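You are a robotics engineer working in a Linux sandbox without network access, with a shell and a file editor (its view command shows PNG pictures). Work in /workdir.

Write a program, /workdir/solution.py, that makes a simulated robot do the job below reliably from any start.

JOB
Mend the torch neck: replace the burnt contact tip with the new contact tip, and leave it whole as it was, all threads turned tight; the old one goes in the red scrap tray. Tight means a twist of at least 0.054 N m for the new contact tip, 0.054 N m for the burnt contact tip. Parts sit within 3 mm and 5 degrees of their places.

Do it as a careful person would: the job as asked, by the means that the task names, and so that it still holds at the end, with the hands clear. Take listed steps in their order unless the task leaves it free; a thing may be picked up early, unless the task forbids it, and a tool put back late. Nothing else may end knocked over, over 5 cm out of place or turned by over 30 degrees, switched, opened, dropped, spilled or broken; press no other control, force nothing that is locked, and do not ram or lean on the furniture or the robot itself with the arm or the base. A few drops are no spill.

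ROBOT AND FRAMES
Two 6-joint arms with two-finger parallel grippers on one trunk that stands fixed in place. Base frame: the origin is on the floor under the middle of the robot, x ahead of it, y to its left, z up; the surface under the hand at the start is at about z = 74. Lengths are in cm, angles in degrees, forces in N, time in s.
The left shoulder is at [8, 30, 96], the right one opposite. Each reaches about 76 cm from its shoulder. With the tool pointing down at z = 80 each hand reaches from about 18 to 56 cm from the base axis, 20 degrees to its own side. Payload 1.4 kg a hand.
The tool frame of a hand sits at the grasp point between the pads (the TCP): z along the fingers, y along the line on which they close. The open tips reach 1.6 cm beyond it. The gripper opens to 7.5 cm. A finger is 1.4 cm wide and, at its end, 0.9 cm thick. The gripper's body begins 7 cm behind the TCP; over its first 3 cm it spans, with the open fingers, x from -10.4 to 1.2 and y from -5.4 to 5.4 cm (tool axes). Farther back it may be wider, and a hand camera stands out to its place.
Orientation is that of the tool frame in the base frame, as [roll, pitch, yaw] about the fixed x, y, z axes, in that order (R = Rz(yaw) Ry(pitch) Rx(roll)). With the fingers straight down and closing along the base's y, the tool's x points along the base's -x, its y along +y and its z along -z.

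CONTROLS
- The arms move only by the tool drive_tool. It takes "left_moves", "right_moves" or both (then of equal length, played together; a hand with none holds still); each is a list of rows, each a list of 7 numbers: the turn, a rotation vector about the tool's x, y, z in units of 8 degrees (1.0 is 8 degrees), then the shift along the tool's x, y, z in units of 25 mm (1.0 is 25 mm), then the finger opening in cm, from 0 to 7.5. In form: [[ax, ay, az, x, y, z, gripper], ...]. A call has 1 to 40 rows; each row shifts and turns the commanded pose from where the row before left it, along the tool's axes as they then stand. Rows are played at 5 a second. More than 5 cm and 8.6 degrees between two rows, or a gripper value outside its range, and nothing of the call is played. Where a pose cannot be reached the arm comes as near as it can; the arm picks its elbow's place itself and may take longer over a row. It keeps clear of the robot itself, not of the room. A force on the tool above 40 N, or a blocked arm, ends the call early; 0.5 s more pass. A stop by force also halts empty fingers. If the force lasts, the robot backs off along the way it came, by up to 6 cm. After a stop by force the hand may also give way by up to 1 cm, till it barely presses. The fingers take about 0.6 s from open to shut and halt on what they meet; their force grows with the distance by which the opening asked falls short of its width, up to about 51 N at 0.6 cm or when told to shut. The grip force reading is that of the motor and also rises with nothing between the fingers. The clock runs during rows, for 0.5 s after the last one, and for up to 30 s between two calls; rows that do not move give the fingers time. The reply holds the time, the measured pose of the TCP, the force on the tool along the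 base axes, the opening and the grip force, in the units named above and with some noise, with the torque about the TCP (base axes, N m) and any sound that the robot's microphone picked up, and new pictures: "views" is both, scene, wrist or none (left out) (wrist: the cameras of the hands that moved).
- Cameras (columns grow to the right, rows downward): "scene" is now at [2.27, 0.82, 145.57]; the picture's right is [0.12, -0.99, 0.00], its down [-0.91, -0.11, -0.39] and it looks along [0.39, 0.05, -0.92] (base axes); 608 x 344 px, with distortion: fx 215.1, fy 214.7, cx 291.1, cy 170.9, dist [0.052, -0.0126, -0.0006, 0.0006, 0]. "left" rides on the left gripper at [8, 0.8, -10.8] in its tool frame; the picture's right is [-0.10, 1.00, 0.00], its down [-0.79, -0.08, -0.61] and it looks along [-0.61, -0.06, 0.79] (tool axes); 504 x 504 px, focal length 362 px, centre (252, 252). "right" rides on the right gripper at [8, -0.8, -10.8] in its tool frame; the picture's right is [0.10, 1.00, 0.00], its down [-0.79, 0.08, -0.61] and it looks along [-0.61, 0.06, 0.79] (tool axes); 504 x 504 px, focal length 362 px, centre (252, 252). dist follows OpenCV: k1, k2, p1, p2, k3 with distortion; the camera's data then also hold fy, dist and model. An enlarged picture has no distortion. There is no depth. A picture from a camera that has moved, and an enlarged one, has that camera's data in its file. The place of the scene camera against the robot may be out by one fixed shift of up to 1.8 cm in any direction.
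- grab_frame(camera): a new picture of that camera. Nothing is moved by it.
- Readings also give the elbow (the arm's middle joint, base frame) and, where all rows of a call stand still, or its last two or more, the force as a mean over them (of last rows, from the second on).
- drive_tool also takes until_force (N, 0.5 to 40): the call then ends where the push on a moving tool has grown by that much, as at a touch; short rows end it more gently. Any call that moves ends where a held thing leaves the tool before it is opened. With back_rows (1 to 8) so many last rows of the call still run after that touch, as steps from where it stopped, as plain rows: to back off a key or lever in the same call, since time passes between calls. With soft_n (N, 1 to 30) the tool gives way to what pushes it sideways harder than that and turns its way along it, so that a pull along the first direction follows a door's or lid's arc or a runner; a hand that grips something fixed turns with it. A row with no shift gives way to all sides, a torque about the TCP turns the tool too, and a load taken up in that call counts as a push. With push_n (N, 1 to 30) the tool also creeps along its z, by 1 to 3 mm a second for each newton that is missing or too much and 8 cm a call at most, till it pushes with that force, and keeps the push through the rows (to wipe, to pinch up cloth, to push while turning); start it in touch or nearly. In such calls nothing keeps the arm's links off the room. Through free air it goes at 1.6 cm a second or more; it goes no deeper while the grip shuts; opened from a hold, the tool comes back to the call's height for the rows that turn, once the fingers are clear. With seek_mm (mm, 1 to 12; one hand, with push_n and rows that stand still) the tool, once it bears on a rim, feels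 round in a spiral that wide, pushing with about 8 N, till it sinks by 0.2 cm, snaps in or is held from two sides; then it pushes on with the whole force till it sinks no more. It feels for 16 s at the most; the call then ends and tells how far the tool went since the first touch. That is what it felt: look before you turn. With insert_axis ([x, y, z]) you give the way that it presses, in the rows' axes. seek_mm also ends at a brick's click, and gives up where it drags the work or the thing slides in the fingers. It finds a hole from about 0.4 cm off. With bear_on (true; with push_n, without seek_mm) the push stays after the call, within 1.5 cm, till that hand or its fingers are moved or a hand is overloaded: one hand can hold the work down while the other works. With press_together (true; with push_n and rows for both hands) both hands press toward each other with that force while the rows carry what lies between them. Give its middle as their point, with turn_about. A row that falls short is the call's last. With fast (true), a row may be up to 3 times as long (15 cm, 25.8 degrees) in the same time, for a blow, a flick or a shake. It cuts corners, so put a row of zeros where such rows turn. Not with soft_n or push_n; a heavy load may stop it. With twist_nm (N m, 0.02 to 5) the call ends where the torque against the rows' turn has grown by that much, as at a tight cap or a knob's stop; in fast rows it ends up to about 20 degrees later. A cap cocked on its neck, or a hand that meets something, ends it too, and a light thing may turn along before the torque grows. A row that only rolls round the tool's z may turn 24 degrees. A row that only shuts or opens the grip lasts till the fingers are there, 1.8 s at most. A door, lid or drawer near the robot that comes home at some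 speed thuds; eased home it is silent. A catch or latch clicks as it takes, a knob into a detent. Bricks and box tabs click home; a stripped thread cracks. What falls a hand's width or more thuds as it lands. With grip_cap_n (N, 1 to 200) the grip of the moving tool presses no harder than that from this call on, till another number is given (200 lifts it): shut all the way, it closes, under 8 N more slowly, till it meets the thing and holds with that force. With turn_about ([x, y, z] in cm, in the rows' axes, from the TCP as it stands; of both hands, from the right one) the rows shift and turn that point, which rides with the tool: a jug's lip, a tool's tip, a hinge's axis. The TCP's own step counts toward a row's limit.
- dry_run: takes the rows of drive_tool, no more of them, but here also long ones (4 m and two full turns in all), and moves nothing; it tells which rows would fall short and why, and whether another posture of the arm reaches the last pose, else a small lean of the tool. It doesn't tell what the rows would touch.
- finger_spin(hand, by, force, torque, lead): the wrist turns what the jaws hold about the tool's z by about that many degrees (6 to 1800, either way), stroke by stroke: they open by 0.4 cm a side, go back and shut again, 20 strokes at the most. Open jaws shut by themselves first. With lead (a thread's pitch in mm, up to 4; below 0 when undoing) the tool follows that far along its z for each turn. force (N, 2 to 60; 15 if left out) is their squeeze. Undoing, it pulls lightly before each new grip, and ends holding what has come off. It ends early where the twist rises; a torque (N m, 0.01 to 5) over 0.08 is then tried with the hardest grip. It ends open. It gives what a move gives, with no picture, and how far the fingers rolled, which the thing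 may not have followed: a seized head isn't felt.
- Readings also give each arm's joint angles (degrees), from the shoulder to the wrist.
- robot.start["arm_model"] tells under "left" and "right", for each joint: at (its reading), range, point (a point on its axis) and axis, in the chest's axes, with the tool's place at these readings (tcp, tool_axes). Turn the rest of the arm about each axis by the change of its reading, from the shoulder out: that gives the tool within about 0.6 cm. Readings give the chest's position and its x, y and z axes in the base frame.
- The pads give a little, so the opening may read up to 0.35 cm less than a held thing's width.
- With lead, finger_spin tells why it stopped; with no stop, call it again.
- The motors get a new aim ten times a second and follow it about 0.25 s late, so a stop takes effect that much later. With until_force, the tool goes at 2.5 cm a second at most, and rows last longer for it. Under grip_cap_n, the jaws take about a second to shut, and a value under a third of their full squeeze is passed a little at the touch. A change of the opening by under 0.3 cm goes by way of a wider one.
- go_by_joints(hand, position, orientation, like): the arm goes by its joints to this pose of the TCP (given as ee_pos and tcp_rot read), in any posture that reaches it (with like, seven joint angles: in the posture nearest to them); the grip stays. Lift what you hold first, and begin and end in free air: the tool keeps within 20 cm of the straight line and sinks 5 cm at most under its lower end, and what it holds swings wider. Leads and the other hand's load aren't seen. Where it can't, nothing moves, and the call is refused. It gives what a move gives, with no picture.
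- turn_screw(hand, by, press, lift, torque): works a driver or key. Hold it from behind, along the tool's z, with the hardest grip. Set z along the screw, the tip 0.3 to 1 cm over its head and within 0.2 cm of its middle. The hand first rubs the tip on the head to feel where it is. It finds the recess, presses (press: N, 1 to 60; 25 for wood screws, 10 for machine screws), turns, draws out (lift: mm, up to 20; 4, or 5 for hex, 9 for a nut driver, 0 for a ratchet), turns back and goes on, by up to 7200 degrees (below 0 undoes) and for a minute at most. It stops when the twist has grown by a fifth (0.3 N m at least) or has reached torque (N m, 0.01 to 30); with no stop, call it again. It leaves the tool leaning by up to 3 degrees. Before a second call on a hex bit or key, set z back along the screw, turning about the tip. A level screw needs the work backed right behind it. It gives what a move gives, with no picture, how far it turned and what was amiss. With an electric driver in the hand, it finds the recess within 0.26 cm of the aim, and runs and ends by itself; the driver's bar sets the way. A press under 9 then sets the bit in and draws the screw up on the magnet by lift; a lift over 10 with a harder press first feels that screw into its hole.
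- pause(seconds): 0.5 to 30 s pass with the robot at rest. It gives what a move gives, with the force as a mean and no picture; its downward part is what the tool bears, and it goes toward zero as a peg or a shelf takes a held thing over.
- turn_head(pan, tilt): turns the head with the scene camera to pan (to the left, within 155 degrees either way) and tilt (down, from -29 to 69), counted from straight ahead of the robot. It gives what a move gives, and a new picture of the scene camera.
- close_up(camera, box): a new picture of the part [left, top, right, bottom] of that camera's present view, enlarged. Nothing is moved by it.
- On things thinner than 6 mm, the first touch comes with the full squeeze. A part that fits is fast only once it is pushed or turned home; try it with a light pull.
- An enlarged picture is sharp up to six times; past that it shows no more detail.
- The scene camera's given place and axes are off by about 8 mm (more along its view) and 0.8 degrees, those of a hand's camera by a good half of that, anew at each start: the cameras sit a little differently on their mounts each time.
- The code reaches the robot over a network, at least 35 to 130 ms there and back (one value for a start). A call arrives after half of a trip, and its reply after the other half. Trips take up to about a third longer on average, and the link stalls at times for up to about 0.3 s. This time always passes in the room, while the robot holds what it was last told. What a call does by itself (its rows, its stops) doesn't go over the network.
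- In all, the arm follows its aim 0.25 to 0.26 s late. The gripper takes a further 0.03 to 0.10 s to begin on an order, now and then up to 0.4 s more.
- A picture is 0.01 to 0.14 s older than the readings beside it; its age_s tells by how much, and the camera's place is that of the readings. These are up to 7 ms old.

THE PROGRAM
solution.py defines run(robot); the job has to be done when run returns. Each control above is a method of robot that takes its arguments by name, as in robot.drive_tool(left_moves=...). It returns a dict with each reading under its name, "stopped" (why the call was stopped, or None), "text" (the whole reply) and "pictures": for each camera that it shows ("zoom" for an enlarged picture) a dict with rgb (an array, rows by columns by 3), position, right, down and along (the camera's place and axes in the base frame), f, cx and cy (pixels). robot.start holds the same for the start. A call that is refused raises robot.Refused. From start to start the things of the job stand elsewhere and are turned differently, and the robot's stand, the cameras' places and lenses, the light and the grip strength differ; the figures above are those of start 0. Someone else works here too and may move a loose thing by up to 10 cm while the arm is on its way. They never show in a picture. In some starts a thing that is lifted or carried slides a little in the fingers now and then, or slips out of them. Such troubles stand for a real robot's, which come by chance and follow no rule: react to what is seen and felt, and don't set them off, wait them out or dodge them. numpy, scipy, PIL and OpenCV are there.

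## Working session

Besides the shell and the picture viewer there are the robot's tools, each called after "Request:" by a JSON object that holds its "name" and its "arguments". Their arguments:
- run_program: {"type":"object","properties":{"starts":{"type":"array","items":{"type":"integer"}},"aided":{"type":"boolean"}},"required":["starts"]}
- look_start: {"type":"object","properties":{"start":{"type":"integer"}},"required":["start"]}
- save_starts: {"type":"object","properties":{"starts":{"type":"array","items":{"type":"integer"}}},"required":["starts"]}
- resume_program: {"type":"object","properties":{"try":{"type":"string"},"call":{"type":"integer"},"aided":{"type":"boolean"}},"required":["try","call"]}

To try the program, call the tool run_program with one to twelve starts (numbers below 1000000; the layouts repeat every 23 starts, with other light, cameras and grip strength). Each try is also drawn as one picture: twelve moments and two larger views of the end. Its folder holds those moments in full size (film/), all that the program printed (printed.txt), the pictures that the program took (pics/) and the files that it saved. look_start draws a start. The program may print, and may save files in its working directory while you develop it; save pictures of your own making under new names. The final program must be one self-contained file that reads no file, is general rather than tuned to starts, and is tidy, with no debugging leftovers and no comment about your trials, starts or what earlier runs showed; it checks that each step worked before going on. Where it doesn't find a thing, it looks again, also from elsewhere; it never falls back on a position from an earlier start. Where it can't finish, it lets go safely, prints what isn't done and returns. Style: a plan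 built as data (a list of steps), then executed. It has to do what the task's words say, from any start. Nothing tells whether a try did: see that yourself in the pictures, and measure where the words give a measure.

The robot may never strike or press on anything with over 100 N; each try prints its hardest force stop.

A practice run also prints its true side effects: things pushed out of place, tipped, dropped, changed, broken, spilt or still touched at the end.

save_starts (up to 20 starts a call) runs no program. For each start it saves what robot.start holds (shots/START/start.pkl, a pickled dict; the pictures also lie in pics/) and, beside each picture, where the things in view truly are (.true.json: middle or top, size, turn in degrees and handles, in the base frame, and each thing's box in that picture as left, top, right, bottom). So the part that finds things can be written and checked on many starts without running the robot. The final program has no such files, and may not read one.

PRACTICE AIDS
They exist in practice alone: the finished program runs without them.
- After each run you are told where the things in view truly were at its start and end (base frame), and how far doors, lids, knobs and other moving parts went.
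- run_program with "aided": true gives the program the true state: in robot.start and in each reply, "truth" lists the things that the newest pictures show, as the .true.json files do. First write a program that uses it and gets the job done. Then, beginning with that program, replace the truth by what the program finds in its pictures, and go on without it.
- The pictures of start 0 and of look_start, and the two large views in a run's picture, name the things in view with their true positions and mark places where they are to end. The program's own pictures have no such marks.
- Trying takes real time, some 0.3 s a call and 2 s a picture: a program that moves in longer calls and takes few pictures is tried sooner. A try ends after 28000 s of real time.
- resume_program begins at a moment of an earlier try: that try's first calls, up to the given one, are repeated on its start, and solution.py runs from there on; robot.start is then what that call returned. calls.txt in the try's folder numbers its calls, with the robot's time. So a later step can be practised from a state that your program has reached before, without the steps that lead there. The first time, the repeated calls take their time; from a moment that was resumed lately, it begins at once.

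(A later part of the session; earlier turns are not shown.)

```bash
cd /workdir; cat src/e_hand.py
```

```text
# ---------------------------------------------------------------- the hand

HELD = np.array([0.0, 0.0, 1.0])    # the point between the pads through which a gripped part's axis runs
HOVER = 8.0                         # how far behind a grip the hand stops to look
CLEAR_VIEW = 0.62                   # a sighting of more than this quality is a sure one
# A fingertip and the edges of its outline, in the tool's frame with y counted outward from the pad.
FINGERTIP = np.array([0.68, 0.16, 1.42])
FINGER_EDGES = [((0.54, 0.005, 1.52), (-0.06, 0.005, 1.52), 12), ((0.64, 0.295, 1.29), (0.64, 0.46, 0.44), 12),
                ((0.68, 0.12, 1.415), (0.68, 0.22, 1.415), 7), ((0.65, 0.02, 1.39), (0.65, 0.07, 1.39), 4)]
# The wrist's motors don't roll with the tool: their centre in the tool's frame, and points on them (ahead, aside, up).
WRIST_CENTRE = np.array([-4.4, 0.0, -16.6])
WRIST = np.array([(x, *(radius * heading(yaw)[:2])) for yaw in range(0, 360, 20)
                  for x, radius in ((3, 4.3), (5, 4.3), (7, 4.3), (9, 4.3), (9, 2))]
                 + [4.5 * heading(yaw)[[0, 2, 1]] + (0, y, 7.4) for yaw in range(0, 360, 30) for y in (-4, 0, 4)])
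# Views of the neck for the calibration: yaw from the arm's bearing, lean, distance, height over the nozzle's foot.
CALIBRATION_VIEWS = [(0, 20, 5, 13), (-55, 15, 3, 10.5), (-75, 45, 6, 7.5), (-25, 25, 4, 9.6), (0, 45, 6, 7.5),
                     (75, 45, 6, 7.5), (55, 15, 3, 10.5), (25, 8, 3, 10.5), (0, 15, 3, 9.6)]


@functools.lru_cache(maxsize=None)
def hand_points(opening):
    """Points on the fingers, the gripper's body and the camera, in the tool's frame."""
    points = []
    for back in (0.1, 0.8, 1.6, 2.6, 3.6, 4.6, 5.6, 6.6, 7.6):
        for x in np.linspace(-0.7 - 1.18 * back, 0.7, 2 + int(1.2 * back)):
            points += [(x, side * (opening / 2 + y), 1.6 - back) for y in (0, 0.9 + 0.18 * back) for side in (-1, 1)]
    points += itertools.product(np.linspace(-10.4, 1.2, 9), np.linspace(-5.4, 5.4, 9), (-6.5, -10))
    points += [3.5 * heading(yaw) + [-4.4, 0, z] for yaw in range(0, 360, 36) for z in range(-12, -22, -2)]
    points += itertools.product((6.9, 8.6, 10.3), (-2.5, -0.8, 0.8, 2.5), (-9.9, -11.6, -13.3))
    points += itertools.product((2.5, 4, 5.5), (-1.2, 1.2), (-11,))
    return np.array(points, float)


def upright(hold, foot, yaw):
    """The tool pose in which a held part stands upright with its foot at this point."""
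    return pose(turn(UP * math.radians(yaw)), foot) @ np.linalg.inv(hold.frame())


def lean_of(hold):
    """The tool's lean at which a held part is upright."""
    return math.degrees(math.atan2(-hold.axis[0], -hold.axis[2]))


def skew(part, yaw):
    """By how many degrees a lying part's axis is off a yaw."""
    return 0 if part.place.standing() else wrapped(2 * (yaw_of(part.place.axis) - yaw)) / 2


def grip_pose(part, yaw, lean):
    """The tool pose for gripping a part; for a lying one the yaw is drawn onto its axis."""
    lowest = 0.6 * math.cos(math.radians(lean)) + 0.7 * abs(math.sin(math.radians(lean)))
    rise = 0 if part.place.standing() else max(0, lowest + 0.08 - part.shape.radius)
    return tool_pose(part.place.at(part.grip) + rise * UP, yaw + skew(part, yaw), lean, HELD)


class Hand(Arm):
    """An arm that knows the bench: it keeps clear of things, looks at parts, and picks them up."""

    def __init__(self, robot, side, bench):
        super().__init__(robot, side)
        self.bench = bench
        self.part = self.hold = None    # the loose part in the fingers, and its pose in the tool's frame
        self.gripped_at = 0.0           # the yaw at which that part was picked up
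        self.calibrated = False
        outward = 1 if side == "left" else -1
        self.rest_q = self.solve(tool_pose([30, 40 * outward, TABLE + 24], 22 * outward, 20))

    # -- keeping clear of things

    def outline(self):
        points = hand_points(round(self.opening, 1))
        if self.part is None:
            return points
        return np.vstack([points, self.part.shape.hull(self.hold.origin, self.hold.axis)[:, ::3].reshape(-1, 3)])

    def wrist(self, tool):
        centre = apply(tool, WRIST_CENTRE)
        aside = heading(self.bearing(centre) + 90)
        ahead = unit(np.cross(tool[:3, 2], aside))
        return centre + WRIST @ [ahead, aside, np.cross(ahead, aside)]

    def clearance(self, q):
        tool = self.tool(q)
        points = np.vstack([apply(tool, self.outline()), self.wrist(tool)])
        return min(self.bench.distances(points).min(), points[:, 2].min() - TABLE)

    def room(self, tool, opening, skip=()):
        """The hand's clearance in a pose, as a share of what is wanted; little is wanted near the grip."""
        points = np.vstack([apply(tool, hand_points(round(opening, 1))), self.wrist(tool)])
        far = np.linalg.norm(points - apply(tool, HELD), axis=1)
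        gaps = np.minimum(self.bench.distances(points, skip), np.where(far > 4, points[:, 2] - TABLE, np.inf))
        return (gaps / np.minimum(0.3 + 0.12 * far, 1.5)).min()

    def raised(self, q, level):
        """A posture over this one in which all of the hand is above a level; failing that, the same posture."""
        tool = self.tool(q)
        bearing = self.bearing(tool[:3, 3])
        for tilt, out in ((0, 0), (8, 0), (0, 3), (16, 0), (-8, 3), (24, 0), (0, 7), (32, 0), (45, 0), (30, -5)):
            tilted = swung(tool, tool[:3, 3], heading(bearing - 90) * math.radians(tilt))
            lift = level - apply(tilted, self.outline())[:, 2].min()
            if tilt == 0 and lift <= 0:
                break
            found = self.solve(shifted(tilted, max(lift, 0) * UP + out * heading(bearing)), q, margin=2)
            if found is not None:
                return found
        return q

    def route(self, goal, wanted=1.5, pace=1.0):
        """A path to a posture with the wanted clearance, or None: up, over all things, and slowly down;
        if need be, by way of the middle of the reach."""
        wanted = min(wanted, self.clearance(self.q) - 0.3, self.clearance(goal) - 0.3)
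        gap = min(0.3, self.body_gap(self.q) - 0.3)
        middles = [[]] + [[np.array([bearing, 22, 62, 75, 90, 0])] for bearing in ((self.q + goal)[0] / 2, self.q[0], goal[0])]
        for middle, level in itertools.product(middles, TABLE + np.array([8.5, 12, 15.5, 19, 23])):
            stops = [self.q, self.raised(self.q, level), *middle, self.raised(goal, level), goal]
            path = []
            for a, b, share in zip(stops, stops[1:], [pace] * (len(stops) - 2) + [pace / 2]):
                path += [] if a is b else self.sweep(a, b, share) + [b]
            if all(self.clearance(q) > wanted and self.body_gap(q) > gap for q in path):
                return path
        return None

    def travel(self, goal):
        """Go to a posture; a hand that is hemmed in creeps out with less clearance."""
        path = self.route(goal) or self.route(goal, 0.7, 0.5) or self.route(goal, 0.3, 0.3)
        if path is None:
            raise Trouble("the %s hand has no free way" % self.side)
        self.follow(path)

    def go(self, tool):
        goal = self.solve(tool)
        if goal is None:
            raise Trouble("a place is out of the %s arm's reach" % self.side)
        self.travel(goal)

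    def resting(self):
        return np.abs(self.q - self.rest_q).max() < 5

    def rest(self):
        if not self.resting():
            self.travel(self.rest_q)

    def widest_turn(self, poses, most, opening, aside=0):
        """The widest span of yaws, up to `most` degrees, in which the hand can take all of `poses(yaw)`; or None.
        Its middle is to be about `aside` degrees off the arm's bearing."""
        best = self.bearing(poses(0)[0][:3, 3]) + aside

        @functools.lru_cache(maxsize=None)
        def works(yaw):
            tools = poses(best + yaw)
            return all(self.room(tool, opening) > 0.6 and self.solve(tool, margin=4) is not None for tool in tools)
        for span in range(most, -1, -20):
            for middle in sorted(range(-120, 121, 10), key=abs):
                if all(works(yaw) for yaw in range(middle - span // 2, middle + span // 2 + 1, 10)):
                    return best + middle - span // 2, best + middle + span // 2
        return None

    # -- looking

    def look_from(self, point, yaw, lean):
        """Bring the hand to a point, with as little more than this lean as its reach allows; whether it could be done."""
        goals = (self.solve(tool_pose(point, yaw, lean + more)) for more in range(0, 41, 5))
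        goal = next((goal for goal in goals if goal is not None and self.clearance(goal) > 1.0), None)
        path = None if goal is None else self.route(goal)
        if path is not None:
            self.follow(path)
        return path is not None

    def hidden(self, points):
        """Which points, in the hand camera's frame, the gripper hides."""
        share = np.linspace(0.01, 0.7, 70)[:, None]
        x, y, z = np.moveaxis(apply(self.eye(), points[:, None] * (1 - share)), -1, 0)
        back, out = 1.65 - z, np.abs(y) - self.opening / 2
        finger = (back > 0) & (out > 0.04) & (out < 0.4 + 0.25 * back) & (x < 0.75) & (x > -0.7 - 1.18 * back)
        return (finger | ((z < -5.8) & (x < 1.3) & (np.abs(y) < 5.5))).any(1)

    def sight(self, shape, colour, guess, reach, doubt, frame=None):
        """Find a part within `reach` cm and about `doubt` degrees of a guess, or None. Both are in the
        room's frame, unless the camera's pose in another frame is given."""
        frame = self.camera() if frame is None else frame
        guess = guess.moved(np.linalg.inv(frame))
        origin = guess.origin
        if reach > 0.8:
            picture = self.snap()
            origin, score = match(shape, picture, colour(picture), origin, guess.axis, reach)
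            if score < 0.25:
                return None
        picture = self.zoom(shape.hull(origin, guess.axis))
        origin, score = match(shape, picture, colour(picture), origin, guess.axis, 0.8)
        found = fit(shape, picture, origin, guess.axis, doubt, self.hidden)
        note("sight", arm=self, picture=picture, found=found, shape=shape, guess=guess, score=score)
        return found.moved(frame) if found.quality > 0.45 and score > 0.15 else None

    def examine(self, part, around, reach):
        """Look for a part, standing or lying, within `reach` cm of a point; its pose in the room, or None."""
        for guesses in self.bench.candidates(part, self.snap())[:3]:
            if np.linalg.norm((guesses[0].at(part.shape.middle) - around)[:2]) > reach:
                continue
            lying = [guess for guess in guesses if not guess.standing()]
            turned = [guess for guess in lying if guess.axis @ lying[0].axis < 0]
            chosen = [guess for guess in guesses if guess.standing() or guess in lying[:1] + turned[:1]]
            seen = [guess.moved(np.linalg.inv(self.camera())) for guess in chosen]
            picture = self.zoom([part.shape.hull(guess.origin, guess.axis) for guess in seen], 6)
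            colour, best = part.colour(picture), Sighting(around, UP, 0.45)
            for guess, start in zip(chosen, seen):
                origin = match(part.shape, picture, colour, start.origin, start.axis, 1.0)[0]
                found = fit(part.shape, picture, origin, start.axis, 2 if guess.standing() else 6, self.hidden)
                note("sight", arm=self, picture=picture, found=found, shape=part.shape, guess=start, score=guess.quality)
                found = found.moved(self.camera())
                middle = found.at(part.shape.middle)
                rise, along = (middle - guess.at(part.shape.middle))[2], middle - self.camera()[:3, 3]
                if not -0.9 < rise < 1.7:    # a part that merges with its shadow seems nearer than it is
                    middle = middle - along * rise / along[2]
                    found = Sighting(middle - part.shape.middle * guess.axis, guess.axis, min(found.quality, CLEAR_VIEW))
                if found.quality > best.quality and abs(rise) < 3.5:
                    best = found
                if best.quality > 0.72:
                    break
            if best.quality > 0.45:
                return best
        return None

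    def check_hold(self):
        """See how the held part sits in the fingers now; whether it could be made out."""
        shape, middle = self.part.shape, self.hold.at(self.part.grip)
        for reach, swing in ((0.8, 0), (2.5, 0), (2.5, 20), (2.5, -20), (2.5, 40), (2.5, -40)):
            self.feel()
            guess = self.hold.moved(swung(np.eye(4), middle, [0, math.radians(swing), 0]))
            found = self.sight(shape, self.part.colour, guess, reach, 10, self.eye())
            if found is not None and abs(found.at(self.part.grip)[1]) < 0.4:
                self.hold = found
                return True
        return False

    def feel(self):
        """Make sure that the held part is still between the pads."""
        if self.opening < 0.5:
            name, self.part = self.part.name, None
            raise Trouble("the %s slipped out of the fingers" % name)

    # -- calibration

    def watch_fingertips(self, evidence):
        """Each fingertip of the open hand in the tool's frame, and the ray along which the hand camera sees it.
        The evidence adds up from view to view, since only what lies behind the fingers changes."""
        fingertips = []
        for side in (-1, 1):
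            in_tool = pose(np.diag([1, side, 1]), [0, side * 3.75, 0])
            finger = np.linalg.inv(self.mount) @ in_tool
            picture = self.zoom(apply(finger, FINGERTIP), most=4.5)
            down, right = np.gradient(cv2.GaussianBlur(picture["rgb"].astype(np.float32), (0, 0), 1.1), axis=(0, 1))
            size = len(down)
            for a, b, count in FINGER_EDGES:
                points = pixel(picture, apply(finger, np.linspace(a, b, count))) - pixel(picture, apply(finger, FINGERTIP))
                x, y = unit(points[-1] - points[0]).tolist()
                edge = np.linalg.norm(down * x - right * y, axis=2) - np.linalg.norm(right * x + down * y, axis=2)
                edge = np.pad(np.log1p(np.maximum(edge, 0) / 2), size)
                for column, row in np.rint(points).astype(int) + size:
                    evidence[side] += edge[row:row + size, column:column + size]
            at = np.unravel_index(np.argmax(evidence[side]), (size, size))
            note("fingertip", side_=side, at=at, top=evidence[side].max())
            fingertips.append((apply(in_tool, FINGERTIP), ray(picture, at[::-1])))
        return fingertips

    def fit_errors(self, views, fingertips, shape):
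        """Fit the arm's errors to its views of the upright neck and of its own fingertips.
        Returns by how many times their usual error each view and the worse fingertip miss."""
        def misses(errors):
            eye, out = self.eye(errors), []
            for q, slack, seen in views:
                found = seen.moved(self.tool(q, slack, errors) @ eye)
                out.append((found.at(shape.middle) - self.bench.neck - shape.middle * UP) / 0.08)
                out.append(np.degrees(found.axis[:2]) / (0.3 if shape is NOZZLE else 1.0))
            for end, direction in fingertips:
                end = apply(np.linalg.inv(eye), end)
                out.append((end[:2] - direction[:2] * end[2]) / 0.015)
            return np.concatenate(out + [errors / ERROR_SIZE])
        result = least_squares(misses, np.zeros(len(ERROR_SIZE)), loss="soft_l1", f_scale=2.0, max_nfev=40)
        self.errors, left = result.x, np.abs(result.fun[:-len(ERROR_SIZE)])
        note("calibrate", errors=result.x, rest=result.fun[:-len(result.x)])
        return left[:-4].reshape(-1, 5).max(1), left[-4:].max()

    def calibrate(self):
        """Look at the neck from all sides, to learn where the hand and its camera truly are."""
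        neck = self.bench.neck
        shape, colour = (NOZZLE, copper) if self.bench.on_neck(self.bench.nozzle) else (HOLDER, brass)
        views, misses, finger_miss, evidence = [], np.zeros(0), 0, {-1: 0, 1: 0}
        self.errors = np.zeros(len(ERROR_SIZE))
        self.fingers(7.5)
        fingertips = self.watch_fingertips(evidence)
        for offset, lean, distance, height in CALIBRATION_VIEWS:
            yaw = self.bearing(neck) + offset
            if not self.look_from(neck + UP * (height if views else max(height, 13)) - distance * heading(yaw), yaw, lean):
                continue
            if len(views) < 4 or finger_miss > 4:
                fingertips = self.watch_fingertips(evidence)
            seen = self.sight(shape, colour, Sighting(neck, UP), 2.5 if views else 7, 8)
            if seen is not None:
                views.append((self.q, self.slack, seen.moved(np.linalg.inv(self.camera()))))
                misses, finger_miss = self.fit_errors(views, fingertips, shape)
        if (misses < 3).sum() < 4 or finger_miss > 8:
            raise Trouble("the %s hand's views of the neck and of its fingers don't agree" % self.side)
        self.calibrated = True

    # -- gripping

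    def grips(self, part, skip):
        """The ways (cost, yaw, lean) in which the hand could grip a part and touch nothing but the parts in `skip`."""
        place, opening = part.place, 2 * part.shape.radius + 2.2
        bearing = self.bearing(part.middle())
        if place.standing():
            choices = itertools.product(bearing + np.arange(-105, 106, 15), (15, 22, 30, 38, 45, 52))
        else:
            choices = itertools.product(yaw_of(place.axis) + np.array([0, 180]), (-28, -15, 0, 15, 30, 40, 50))
        for yaw, lean in choices:
            tool = grip_pose(part, yaw, lean)
            room = min(self.room(backed(tool, back), opening, skip) for back in (0, 2, 4, 6, HOVER))
            for back in (0, HOVER):
                line = np.linspace(part.middle(), apply(backed(tool, back), self.eye()[:3, 3]), 20)[2:]
                room = min(room, 0.6 + self.bench.distances(line, skip).min() / 2)
            held_at = lean if part is self.bench.burnt else lean_of(place.moved(np.linalg.inv(tool)))
            if room > 0.4:
                cost = abs(held_at - 15) / 25 + (held_at < -30) + (wrapped(yaw - bearing) / 70) ** 2
                cost += 2 * sum(hand is self and abs(wrapped(yaw - y)) < 20 and abs(lean - l) < 10 for hand, y, l in part.tried)
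                yield cost + 6 * max(0, 1.3 - room) ** 2, yaw, lean

    def pinches(self, part):
        """The ways (cost, tool pose, opening) in which the hand could get any hold on a part, coming straight down.
        The fingers may close on a lying part at an angle, which turns it."""
        shape, place, bearing = part.shape, part.place, self.bearing(part.middle())
        floor = place.origin[2] if place.standing() else part.middle()[2] - shape.radius
        shares = [0.5] if place.standing() else [0.5, 0.3, 0.7, 0.13, 0.85]
        for share, yaw in itertools.product(shares, bearing + np.arange(-120, 121, 10)):
            point, off = place.at(share * shape.length), math.radians(abs(skew(part, yaw)))
            if off > math.radians(52):
                continue
            opening = min(7.5, (2 * shape.radius + 1.8 * math.sin(off)) / math.cos(off) + 1.5)
            for lean, roll in itertools.product((-28, -15, 0, 15, 28, 40), (0, -12, 12)):
                tool = swung(tool_pose(point, yaw, lean, HELD), point, heading(yaw) * math.radians(roll))
                rise = max(0, floor + 0.15 - apply(tool, hand_points(round(opening, 1))[:8])[:, 2].min())
                tool = shifted(tool, rise * UP)
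                room = self.room(tool, opening) if rise < 0.55 else 0
                if room > 0.45 and self.room(shifted(tool, 2 * UP), opening) > 0.45:
                    cost = 2 * off ** 2 + 3 * abs(share - 0.5) + abs(roll) / 20 + rise
                    yield cost + 8 * max(0, 1.1 - room) ** 2, tool, opening

    def can_slide(self, part, tool, opening, shift):
        """Whether the hand can come down to a pose, slide a part by a shift, and draw back."""
        tools = [shifted(tool, share * shift) for share in (1, 0.75, 0.5, 0.25)]
        tools += [backed(tools[0], 5), shifted(tool, 5 * UP)]
        return all(self.room(t, opening, [part]) > 0.45 for t in tools) and all(self.solve(t) is not None for t in tools[::2])

    def lifted(self, part, tool):
        """Where the hand takes a part that it has gripped."""
        return shifted(tool, 8.5 * UP) if self.bench.on_neck(part) else shifted(backed(tool, 5), 2 * UP)

    def close_in(self, part, yaw, lean):
        """From the hover, bring the fingers round a part, watching it all the way, and shut them."""
        def look():
            found = self.sight(part.shape, part.colour, part.place, 0.8, 2 if part.place.standing() else 6)
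            if found is None:
                raise Trouble("the %s is not where it was" % part.name)
            part.place = found
            return grip_pose(part, yaw, lean)
        tolerance = (0.2, 0.1, 0.2, 2.5, 6) if part.place.standing() else (0.25, 0.15, 0.1, 2.5, 4)
        self.anchor()
        self.slide(backed(grip_pose(part, yaw, lean), 3.5), 0.8)
        self.slide(look(), 0.5)
        for _ in range(3):
            target = look()
            if np.abs(self.miss(target, HELD, tolerance)[0]).max() < 1.3:
                break
            self.settle(target, HELD, tolerance, 4)
        hold = part.place.moved(np.linalg.inv(self.tool()))
        self.fingers(2 * part.shape.radius + 0.7, 2, grip_cap_n=200)
        self.fingers(0)
        self.check_grip(part)
        hold.origin[1] -= hold.at(part.grip)[1]
        self.part, self.hold, self.gripped_at = part, hold, self.yaw()

    def check_grip(self, part):
        if abs(self.opening - 2 * part.shape.radius) > 0.5:
            raise Trouble("the fingers did not close on the %s" % part.name)

    def pull(self, height, enough, gently=False):
        """Pull upward with growing force, by aiming up to `height` cm higher; whether the hand rose `enough`.
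        A gentle pull ends as soon as the hand's lag and the force together show that it is held."""
        start, q = self.tool(), self.q
        aims = self.led(self.line(shifted(start, (height - 0.01) * UP), 0.2))
        for last in range(3, len(aims) + 1, 3):
            self.send(aims[last - 3:last] + [aims[last - 1]])
            aimed, rose = 0.2 * last, (self.tool() - start)[2, 3]
            note("pull", aim=round(aimed, 1), rose=round(rose, 2), force=self.force)
            if rose > enough:
                return True
            if gently and aimed - rose - 0.05 * self.force[2] > 0.5 + 0.4 * aimed:
                break
        self.send([q])
        return False

    def comes_free(self):
        """Whether what the fingers hold follows a light pull."""
        return self.pull(1.8, 0.65, gently=True)

    def let_go(self, back=5.0):
        """Open the fingers a little and draw them back from what they held, as far as the arm reaches."""
        self.anchor()
        self.fingers(min(7.5, self.opening + 2.2) if self.grip < 1 else self.grip)
        self.part = None
        tools = [backed(self.tool(), far) for far in np.arange(back, -0.5, -1)]
        self.slide(next((tool for tool in tools if self.solve(tool, self.q, margin=1) is not None), tools[-1]), 0.8)

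    def laid(self, point, yaw, lean):
        """The tool pose in which the held part just touches down, with its middle over a point."""
        tool = tool_pose(point, yaw, lean)
        middle, lowest = apply(tool, self.hold.at(self.part.shape.middle)), apply(tool, self.outline())[:, 2].min()
        return shifted(tool, point - [middle[0], middle[1], lowest])

    def ways_down(self, point, leans, rise, aside=0):
        """The yaws and leans for putting the held part down at a point from `rise` cm over it, the best first.
        The yaw is to be about `aside` degrees off the arm's bearing."""
        choices = itertools.product(range(-90, 91, 15), leans)
        for offset, lean in sorted(choices, key=lambda choice: abs(abs(choice[0]) - aside) + 2 * abs(choice[1] - leans[0])):
            yaw = self.bearing(point) + offset
            tool = self.laid(point, yaw, lean)
            tools = [tool, shifted(tool, 5 * UP), shifted(tool, rise * UP), backed(tool, 5), backed(tool, rise)]
            if all(self.room(t, self.opening + 2) > 0.9 and self.solve(t) is not None for t in tools):
                yield yaw, lean
```

```bash
cd /workdir; sed -n 1,380p src/f_job.py
```

```text
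# ---------------------------------------------------------------- the job

STROKE = 120            # degrees by which one stroke turns a tip
MOST_STROKES = 30
SCREW_GRIP = 4.4        # the height at which the fingers turn a tip
STROKE_RISE = 0.04      # how far a tip travels in one stroke
CLUTCH_GRIP = 40        # N: the pads slip on a tip well above the twist that is asked, and spare the thread
TIGHT_TWIST = 0.054     # N m
LONGEST_LEAD = 10.8     # how far the commanded pose may lie beyond the hand in a push
PECKS = (0, 0, -0.12, 0.12, -0.24, 0.24, 0, -0.36, 0.36, -0.18, 0.18, 0)    # shifts along the camera's ray, for a search
ATTEMPTS = 10


class Job:
    """The steps of the job, and what has been done of it."""

    def __init__(self, robot):
        self.robot, self.bench = robot, Bench()
        self.hands = [Hand(robot, side, self.bench) for side in ("left", "right")]
        self.hand = self.box = self.picture = self.dark_at_first = None
        self.cramped = None    # a part that can't be seen or gripped where it is
        self.serving = {}      # which holds are known to serve at the neck, with the bench as it is now
        self.offers = 0        # how often the held part has been brought to the neck
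        self.pans = itertools.cycle([0, 25, -25])
        self.thread = 0        # degrees that it took to undo the burnt tip
        self.scrapped = self.tight = self.closed = False

    # -- looking over the bench

    def overview(self):
        """A picture of the bench from the head, with both hands out of its way."""
        for hand in self.hands:
            hand.rest()
        picture = self.robot.close_up(camera="scene", box=self.box)["pictures"]["zoom"]
        self.picture = dict(picture, camera=camera_pose(picture), cast=colour_cast(picture["rgb"]))
        note("overview", picture=self.picture)
        return self.picture

    def look_round(self):
        bench = self.bench
        view = self.robot.turn_head(pan=next(self.pans), tilt=58)["pictures"]["scene"]
        corners = [(x, y, TABLE) for x in (18, 76) for y in (-42, 42)]
        corners = np.clip(pixel(view, apply(np.linalg.inv(camera_pose(view)), corners)), 0, view["rgb"].shape[1::-1])
        self.box = np.r_[corners.min(0), corners.max(0)].astype(int).tolist()
        picture = self.overview()
        if not bench.find_neck(picture):
            raise Trouble("the torch neck is not to be seen")
        if not bench.find_tray(picture):
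            raise Trouble("the scrap tray is not to be seen")
        self.dark_at_first = cv2.dilate(sooty(picture), np.ones((3, 3), np.uint8))
        bench.nozzle.place, bench.burnt.place = Sighting(bench.neck, UP), Sighting(bench.neck + SEAT_HEIGHT * UP, UP)
        self.survey(picture)
        others = [bench.tray[:3, 3]] + ([bench.new.middle()] if bench.new.place else [])
        self.hand = min(self.hands, key=lambda hand: max(hand.reach(bench.neck) + 12, *map(hand.reach, others)))

    def survey(self, picture=None):
        """Bring what is known of the loose things up to date."""
        bench, picture = self.bench, picture or self.overview()
        bench.find_leaflet(picture)
        bench.find_tray(picture)
        self.serving = {}
        for part in bench.parts:
            if bench.on_neck(part) or (part is bench.burnt and self.scrapped) or (self.hand and self.hand.part is part):
                continue
            colour = part.colour(picture) * (1 - self.dark_at_first if part is bench.burnt else 1)
            part.likely = [guesses[0] for guesses in bench.candidates(part, picture, colour)[:3]]
            if part.likely and part.likely[0].quality > 0.65:
                part.place = part.likely[0]
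            note("survey", name=part.name, likely=[(p.origin, p.axis, round(p.quality, 2)) for p in part.likely])

    def search(self, part):
        """Look for a part with the hand camera: wherever the head sees something like it, then all round the neck."""
        hand, neck = self.hand, self.bench.neck
        across = heading(hand.bearing(neck) + 90)
        points = [place.at(part.shape.middle) for place in dict.fromkeys(part.likely + [part.place]) if place is not None]
        looks = [(point, 0) for point in points] + list(itertools.product(points[:1], (-75, 75)))
        looks += [(neck + aside * across, offset) for offset, aside in
                  ((-70, 0), (70, 0), (0, 0), (0, 15), (0, -15), (-70, -14), (70, 14))]
        best = None
        for point, offset in looks:
            yaw = hand.bearing(point) + offset
            if not any(hand.look_from(point + rise * UP - 9 * heading(yaw), yaw, 0) for rise in (9, 14, 19)):
                continue
            found = hand.examine(part, neck, 40)
            if found is not None and (best is None or found.quality > best.quality):
                best = found
                if best.quality > CLEAR_VIEW:
                    break
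        part.place = best
        if best is None:
            self.cramped = part
            raise Trouble("the %s is not to be seen" % part.name)

    def look_at_neck(self):
        """See whether a part that has been lost sits on the neck."""
        bench, hand = self.bench, self.hand
        lost = [part for part in bench.parts if part.place is None and part is not hand.part]
        lost = [part for part in lost if not (part is bench.burnt and self.scrapped)]
        if not lost or hand.part is not None or not hand.calibrated:
            return
        yaw = hand.bearing(bench.neck)
        if not hand.look_from(bench.neck + 11 * UP - 4 * heading(yaw), yaw, 15):
            return
        hand.fingers(7.5)
        for part in lost:
            place = Sighting(bench.neck + UP * (0 if part is bench.nozzle else SEAT_HEIGHT), UP)
            found = hand.sight(part.shape, part.colour, place, 1.2, 4)
            if found is not None and np.linalg.norm(found.origin - place.origin) < 1.2:
                part.place = place

    # -- fetching and putting down

    def use(self, hand):
        if hand is not self.hand:
            self.hand.rest()
            self.hand = hand
        if not hand.calibrated:
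            hand.calibrate()

    def yaws_at_neck(self, hand, part, hold):
        """The span of yaws in which the hand can fit a part that it holds so, or None. A tip needs room for a stroke;
        the nozzle goes back turned as it was, unless that is far off the arm's bearing."""
        if lean_of(hold) < -30:    # the part would hide the holder from the camera
            return None
        neck, opening = self.bench.neck, 2 * part.shape.radius
        if part is self.bench.nozzle:
            aside = wrapped(hand.gripped_at - part.turned - hand.bearing(upright(hold, neck, 0)[:3, 3]))
            heights, span, aside = (0, 8), 0, aside if abs(aside) < 50 else 0
        else:
            heights, span, aside = (SEAT_HEIGHT + 0.4, 6), STROKE, 0
        yaws = hand.widest_turn(lambda yaw: [upright(hold, neck + h * UP, yaw) for h in heights], span, opening, aside)
        return yaws if yaws and yaws[1] - yaws[0] >= span / 3 else None

    def serves(self, hand, part, hold):
        """Whether the hand could take a part, held so, to where it has to go."""
        if part is self.bench.burnt:
            reaches = [other.reach(self.bench.tray[:3, 3]) for other in self.hands]
            return hand.reach(self.bench.tray[:3, 3]) <= max(50, min(reaches))
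        if self.bench.on_neck(part):
            return True
        key = hand, part, round(lean_of(hold) / 3)
        if key not in self.serving:
            self.serving[key] = self.yaws_at_neck(hand, part, hold) is not None
        return self.serving[key]

    def grips(self, part, skip):
        """The grips (hand, yaw, lean) within reach that touch only the parts in `skip`, the best first,
        each with whether it serves."""
        grips = [(cost + (hand is not self.hand) * (1 if hand.calibrated else 2.5), hand, yaw, lean)
                 for hand in self.hands for cost, yaw, lean in hand.grips(part, skip)]
        for _, hand, yaw, lean in sorted(grips, key=lambda grip: grip[0]):
            tool = grip_pose(part, yaw, lean)
            if all(hand.solve(t, margin=4) is not None for t in (tool, backed(tool, HOVER), hand.lifted(part, tool))):
                yield (hand, yaw, lean), self.serves(hand, part, part.place.moved(np.linalg.inv(tool)))

    def choose_grip(self, part):
        """The hand, yaw and lean with which a part is best picked up, or None. If need be, a finger may brush a loose tip."""
        for skip in ([part], [part, self.bench.burnt, self.bench.new]):
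            fallback = None
            for grip, serves in self.grips(part, skip):
                if serves:
                    note("grip", name=part.name, hand=grip[0].side, yaw=round(wrapped(grip[1] - grip[0].bearing(part.middle()))), lean=grip[2])
                    return grip
                fallback = fallback or grip
            if fallback is not None:
                note("grip", name=part.name, fallback=fallback[0].side, yaw=round(wrapped(fallback[1] - fallback[0].bearing(part.middle()))), lean=fallback[2])
                return fallback
        return None

    def handy(self, part, place):
        """Whether there would be a grip that serves if the held part came to rest at a place, or a little askew of it."""
        def works(degrees):
            part.place = place.moved(swung(np.eye(4), place.at(part.shape.middle), UP * math.radians(degrees)))
            found = any(serves for _, serves in self.grips(part, [part]))
            part.place = None
            return found
        return works(0) if place.standing() else works(-10) and works(10)

    def hover_at(self, part):
        """Bring open fingers before a part, following it if it is not where it was. Returns the grip that is meant."""
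        bench, seen = self.bench, self.bench.on_neck(part)
        for _ in range(5):
            if not seen:
                self.survey()
                if part.place is None or part.doubted:
                    self.search(part)
            if part is bench.burnt and bench.in_tray(part.middle()):
                raise Trouble("the burnt tip is in the scrap tray already")
            part.doubted, guess, grip = True, part.place, self.choose_grip(part)
            if not bench.on_neck(part) and (grip is None or len(part.tried) > 2):
                self.cramped = part
            if grip is None or self.cramped is part:
                raise Trouble("there is no way to grip the %s where it is" % part.name)
            hand, yaw, lean = grip
            self.use(hand)
            part.tried.append(grip)
            hand.fingers(2 * part.shape.radius + 2.2, grip_cap_n=200)
            hand.go(backed(grip_pose(part, yaw, lean), HOVER))
            if bench.on_neck(part):
                part.place = hand.sight(part.shape, part.colour, guess, 2.5, 3)
                if part.place is None:
                    raise Trouble("the %s is not to be seen on the neck" % part.name)
            else:
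                part.place = hand.examine(part, part.middle(), 12)
            seen = part.place is not None
            if seen and np.linalg.norm(part.place.origin - guess.origin) < 1.5 and angle(part.place.axis, guess.axis) < 15:
                return grip
            note("ELSEWHERE", name=part.name, guess=guess.origin, found=part.place and part.place.origin)
            part.tried.pop()
        raise Trouble("the %s is not where it seems to be" % part.name)

    def fetch(self, part):
        """Have a part in the fingers, wherever it is now."""
        if self.hand.part is part:
            return
        if self.hand.part is not None:
            self.put_down()
        hand, yaw, lean = self.hover_at(part)
        hand.close_in(part, yaw, lean)
        tool = hand.tool()
        target = hand.lifted(part, tool)
        if self.bench.on_neck(part) and not hand.pull(4.8, 1.2):
            raise Trouble("the %s does not come off" % part.name)
        part.place = None
        hand.slide(shifted(tool, UP * max(2.0, (hand.tool() - tool)[2, 3] + 0.5)), 0.5)
        hand.slide(target, 0.6)
        hand.feel()
        part.doubted, part.tried = False, []

    def choose_drag(self, part):
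        """The hand, tool pose, opening and shift with which a part is best slid into the open, or None."""
        bench = self.bench
        middle, bare = part.middle(), bench.bare(self.picture)

        def gaps(shift):
            return bench.distances(np.linspace(middle, middle + shift, 11), [part])

        def cost(shift):
            point = middle + shift
            free = min(bare[tuple(cell_of(point))] + 2, gaps(shift)[-1] + 1, 0.7 * np.linalg.norm((point - bench.neck)[:2]), 7)
            return 0.1 * np.linalg.norm(shift) + 0.2 * max(abs(self.hand.reach(point) - 37) - 7, 0) - free
        shifts = [far * heading(yaw) for far in (4, 7, 10, 13) for yaw in range(0, 360, 20)]
        shifts = [shift for shift in shifts if (np.diff(np.minimum(gaps(shift), part.shape.length / 2 + 1)) > -0.1).all()]
        shifts.sort(key=cost)
        pinches = [(price + (hand is not self.hand), hand, tool, opening)
                   for hand in self.hands for price, tool, opening in hand.pinches(part)]
        ways = ((hand, tool, opening, shift) for _, hand, tool, opening in sorted(pinches, key=lambda pinch: pinch[0])
                if all(hand.solve(shifted(tool, rise * UP)) is not None for rise in (0, HOVER))
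                for shift in shifts[:15] if hand.can_slide(part, tool, opening, shift))
        return next(ways, None)

    def drag(self, part):
        """Get any hold on a part and slide it into the open; whether there was a way to."""
        self.search(part)
        way = self.choose_drag(part)
        if way is None:
            return False
        hand, tool, opening, shift = way
        note("drag", name=part.name, hand=hand.side, middle=part.middle(), shift=shift, opening=round(opening, 1), z=tool[:3, 2], y=tool[:3, 1], axis=part.place.axis)
        self.use(hand)
        hand.fingers(opening, grip_cap_n=15)
        hand.go(shifted(tool, HOVER * UP))
        hand.anchor()
        hand.slide(shifted(tool, 0.5 * UP), 0.5)
        hand.settle(tool, HELD, (0.25, 0.2, 0.12, 2.5, 4), 4)
        hand.fingers(0, 8)
        if hand.opening < 0.5:
            raise Trouble("the fingers did not close on the %s" % part.name)
        hand.slide(shifted(tool, shift + 0.15 * UP), 0.4)
        part.place = part.place.moved(shifted(np.eye(4), shift))
        hand.let_go()
        return True

    def put_down(self, avoid=()):
        """Stand or lay the held part on a bare piece of the bench, out of the way of what is still to be done
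        and so that it can be gripped anew. A part that can't be stood up is best laid across the arm's bearing."""
        bench, hand, part = self.bench, self.hand, self.hand.part
        lean, aside = lean_of(hand.hold), 0
        if not -29 < lean < 54:
            lean, aside = lean - math.copysign(90, lean), 80
        needed = [np.full(3, np.inf), *avoid]
        if bench.new.place is not None and not bench.on_neck(bench.new):
            grip = self.choose_grip(bench.new)
            tools = [backed(grip_pose(bench.new, *grip[1:]), back) for back in (0, HOVER)] if grip else []
            needed += [point for tool in tools for point in apply(tool, hand_points(3.4)) if point[2] < TABLE + 9]
        needed, bare = np.array(needed), bench.bare(self.picture)

        def cost(point):
            away = np.linalg.norm((needed - point)[:, :2], axis=1).min()
            free = min(bare[tuple(cell_of(point))], bench.distances(point[None] + UP)[0], 6.5)
            stretch = max(abs(hand.reach(point) - 37) - 7, 0)
            return 0.3 * np.linalg.norm((point - bench.neck)[:2]) + 0.2 * stretch - free - min(away, 5)
        floor = bench.neck - NECK_HEIGHT * UP
        points = [floor + far * heading(yaw) for far in range(6, 23, 2) for yaw in range(0, 360, 12)]
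        points = [point for point in sorted(points, key=cost)[:60] if bare[tuple(cell_of(point))] > 3]
        ways = ((point, *way) for point in points for way in hand.ways_down(point, [lean], HOVER + 2, aside))
        first = next(ways, None)
        if first is None:
            raise Trouble("there is no room on the bench for the %s" % part.name)
        ways = itertools.islice(itertools.chain([first], ways), 150)
        point, yaw, lean = next((way for way in ways if self.handy(part, hand.hold.moved(hand.laid(*way)))), first)
        note("put_down", point=point, yaw=round(yaw - hand.bearing(point)), lean=round(lean), bare=round(bare[tuple(cell_of(point))], 1), first=point is first[0])
        hand.go(shifted(hand.laid(point, yaw, lean), 4 * UP))
        hand.feel()
        if part is not bench.burnt and hand.check_hold():
            lean += wrapped(4 * (lean_of(hand.hold) - lean)) / 4
        target = hand.laid(point, yaw, lean)
        hand.anchor()
        hand.slide(shifted(target, UP), 0.7)
        hand.slide(shifted(target, -0.7 * UP), 0.25)
        note("down", rest=(hand.tool() - target)[:3, 3], force=hand.force)
        hand.feel()
        part.place = hand.hold.moved(hand.tool())
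        part.turned += hand.yaw() - hand.gripped_at
        hand.let_go()

    # -- turning a tip

    def reach_for_tip(self, way):
        """Bring the open fingers round the tip on the neck. Returns the pose at which a stroke begins, and its turn."""
        hand, neck = self.hand, self.bench.neck
        best = None
        for lean in (15, 22, 30, 38):
            yaws = hand.widest_turn(lambda yaw: [tool_pose(neck + h * UP, yaw, lean, HELD) for h in (SCREW_GRIP, 9)], STROKE, 3.0)
            if yaws and (best is None or yaws[1] - yaws[0] > best[2] - best[1] + 1):
                best = lean, *yaws
            if best and best[2] - best[1] > STROKE - 1:
                break
        if best is None or best[2] - best[1] < STROKE / 3:
            raise Trouble("the %s hand can't turn round the neck" % hand.side)
        lean, low, high = best
        start = tool_pose(neck + SCREW_GRIP * UP, low if way > 0 else high, lean, HELD)
        hand.fingers(3.2)
        hand.go(shifted(start, 4.5 * UP))
        hand.anchor()
        if hand.sight(HOLDER, brass, Sighting(neck, UP), 0.8, 2) is None:
            raise Trouble("the tip's holder is not to be seen")
        hand.slide(start, 0.6)
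        note("strokes", lean=lean, low=low - hand.bearing(neck), high=high - hand.bearing(neck))
        return start, way * (high - low)

    def stroke(self, part, start, degrees, grip):
        """Grip the tip on the neck and turn it once. Returns the twist that the hand feels at the end."""
        hand = self.hand
        if hand.settle(start, HELD, (0.15, 0.2, 0.2, 1.5, 6)) > 3:
            raise Trouble("the fingers can't be brought round the %s" % part.name)
        hand.fingers(0, 4 if grip > 100 else 7, grip_cap_n=grip)
        if hand.opening < 0.5:
            part.place = None
        hand.check_grip(part)
        start = shifted(start, UP * (apply(hand.tool(), HELD) - apply(start, HELD)))
        path = hand.arc(start, self.bench.neck, degrees, STROKE_RISE * degrees / STROKE)
        aims = hand.led(path)
        hand.send(aims + aims[-1:] * 2)
        twist = -math.copysign(1, degrees) * hand.moment[2]
        note("stroke", twist=twist, lag=(hand.q - hand.aim).round(1), force=hand.force, moment=hand.moment, at=apply(hand.tool(), HELD) - self.bench.neck, o=hand.opening)
        hand.send(path[-1:])
        return twist

    def stroke_back(self, start, degrees):
        hand, neck = self.hand, self.bench.neck
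        hand.fingers(3.0, 3)
        hand.follow(hand.arc(swung(start, neck, UP * math.radians(degrees)), neck, -degrees))

    def height_on_neck(self, part, expected):
        """How high the foot of a part on the neck is, measured against the neck itself; None if it is not there."""
        hand, neck = self.hand, self.bench.neck
        found = hand.sight(part.shape, part.colour, Sighting(neck + expected * UP, UP), 0.8, 2)
        if found is None:
            return None
        eye, middle = hand.camera()[:3, 3], found.at(part.shape.middle)
        holder = None if part is self.bench.nozzle else hand.sight(HOLDER, brass, Sighting(neck, UP), 0.8, 2)
        base = neck + HOLDER.middle * UP if holder is None else holder.at(HOLDER.middle)
        far = np.linalg.norm((neck - eye)[:2])
        levels = [eye[2] + (p - eye)[2] * far / np.linalg.norm((p - eye)[:2]) for p in (middle, base)]
        height = levels[0] - part.shape.middle - levels[1] + HOLDER.middle
        note("height", name=part.name, height=height, plain=found.origin - neck)
        return height if np.linalg.norm((middle - base)[:2]) < 0.7 else None
```

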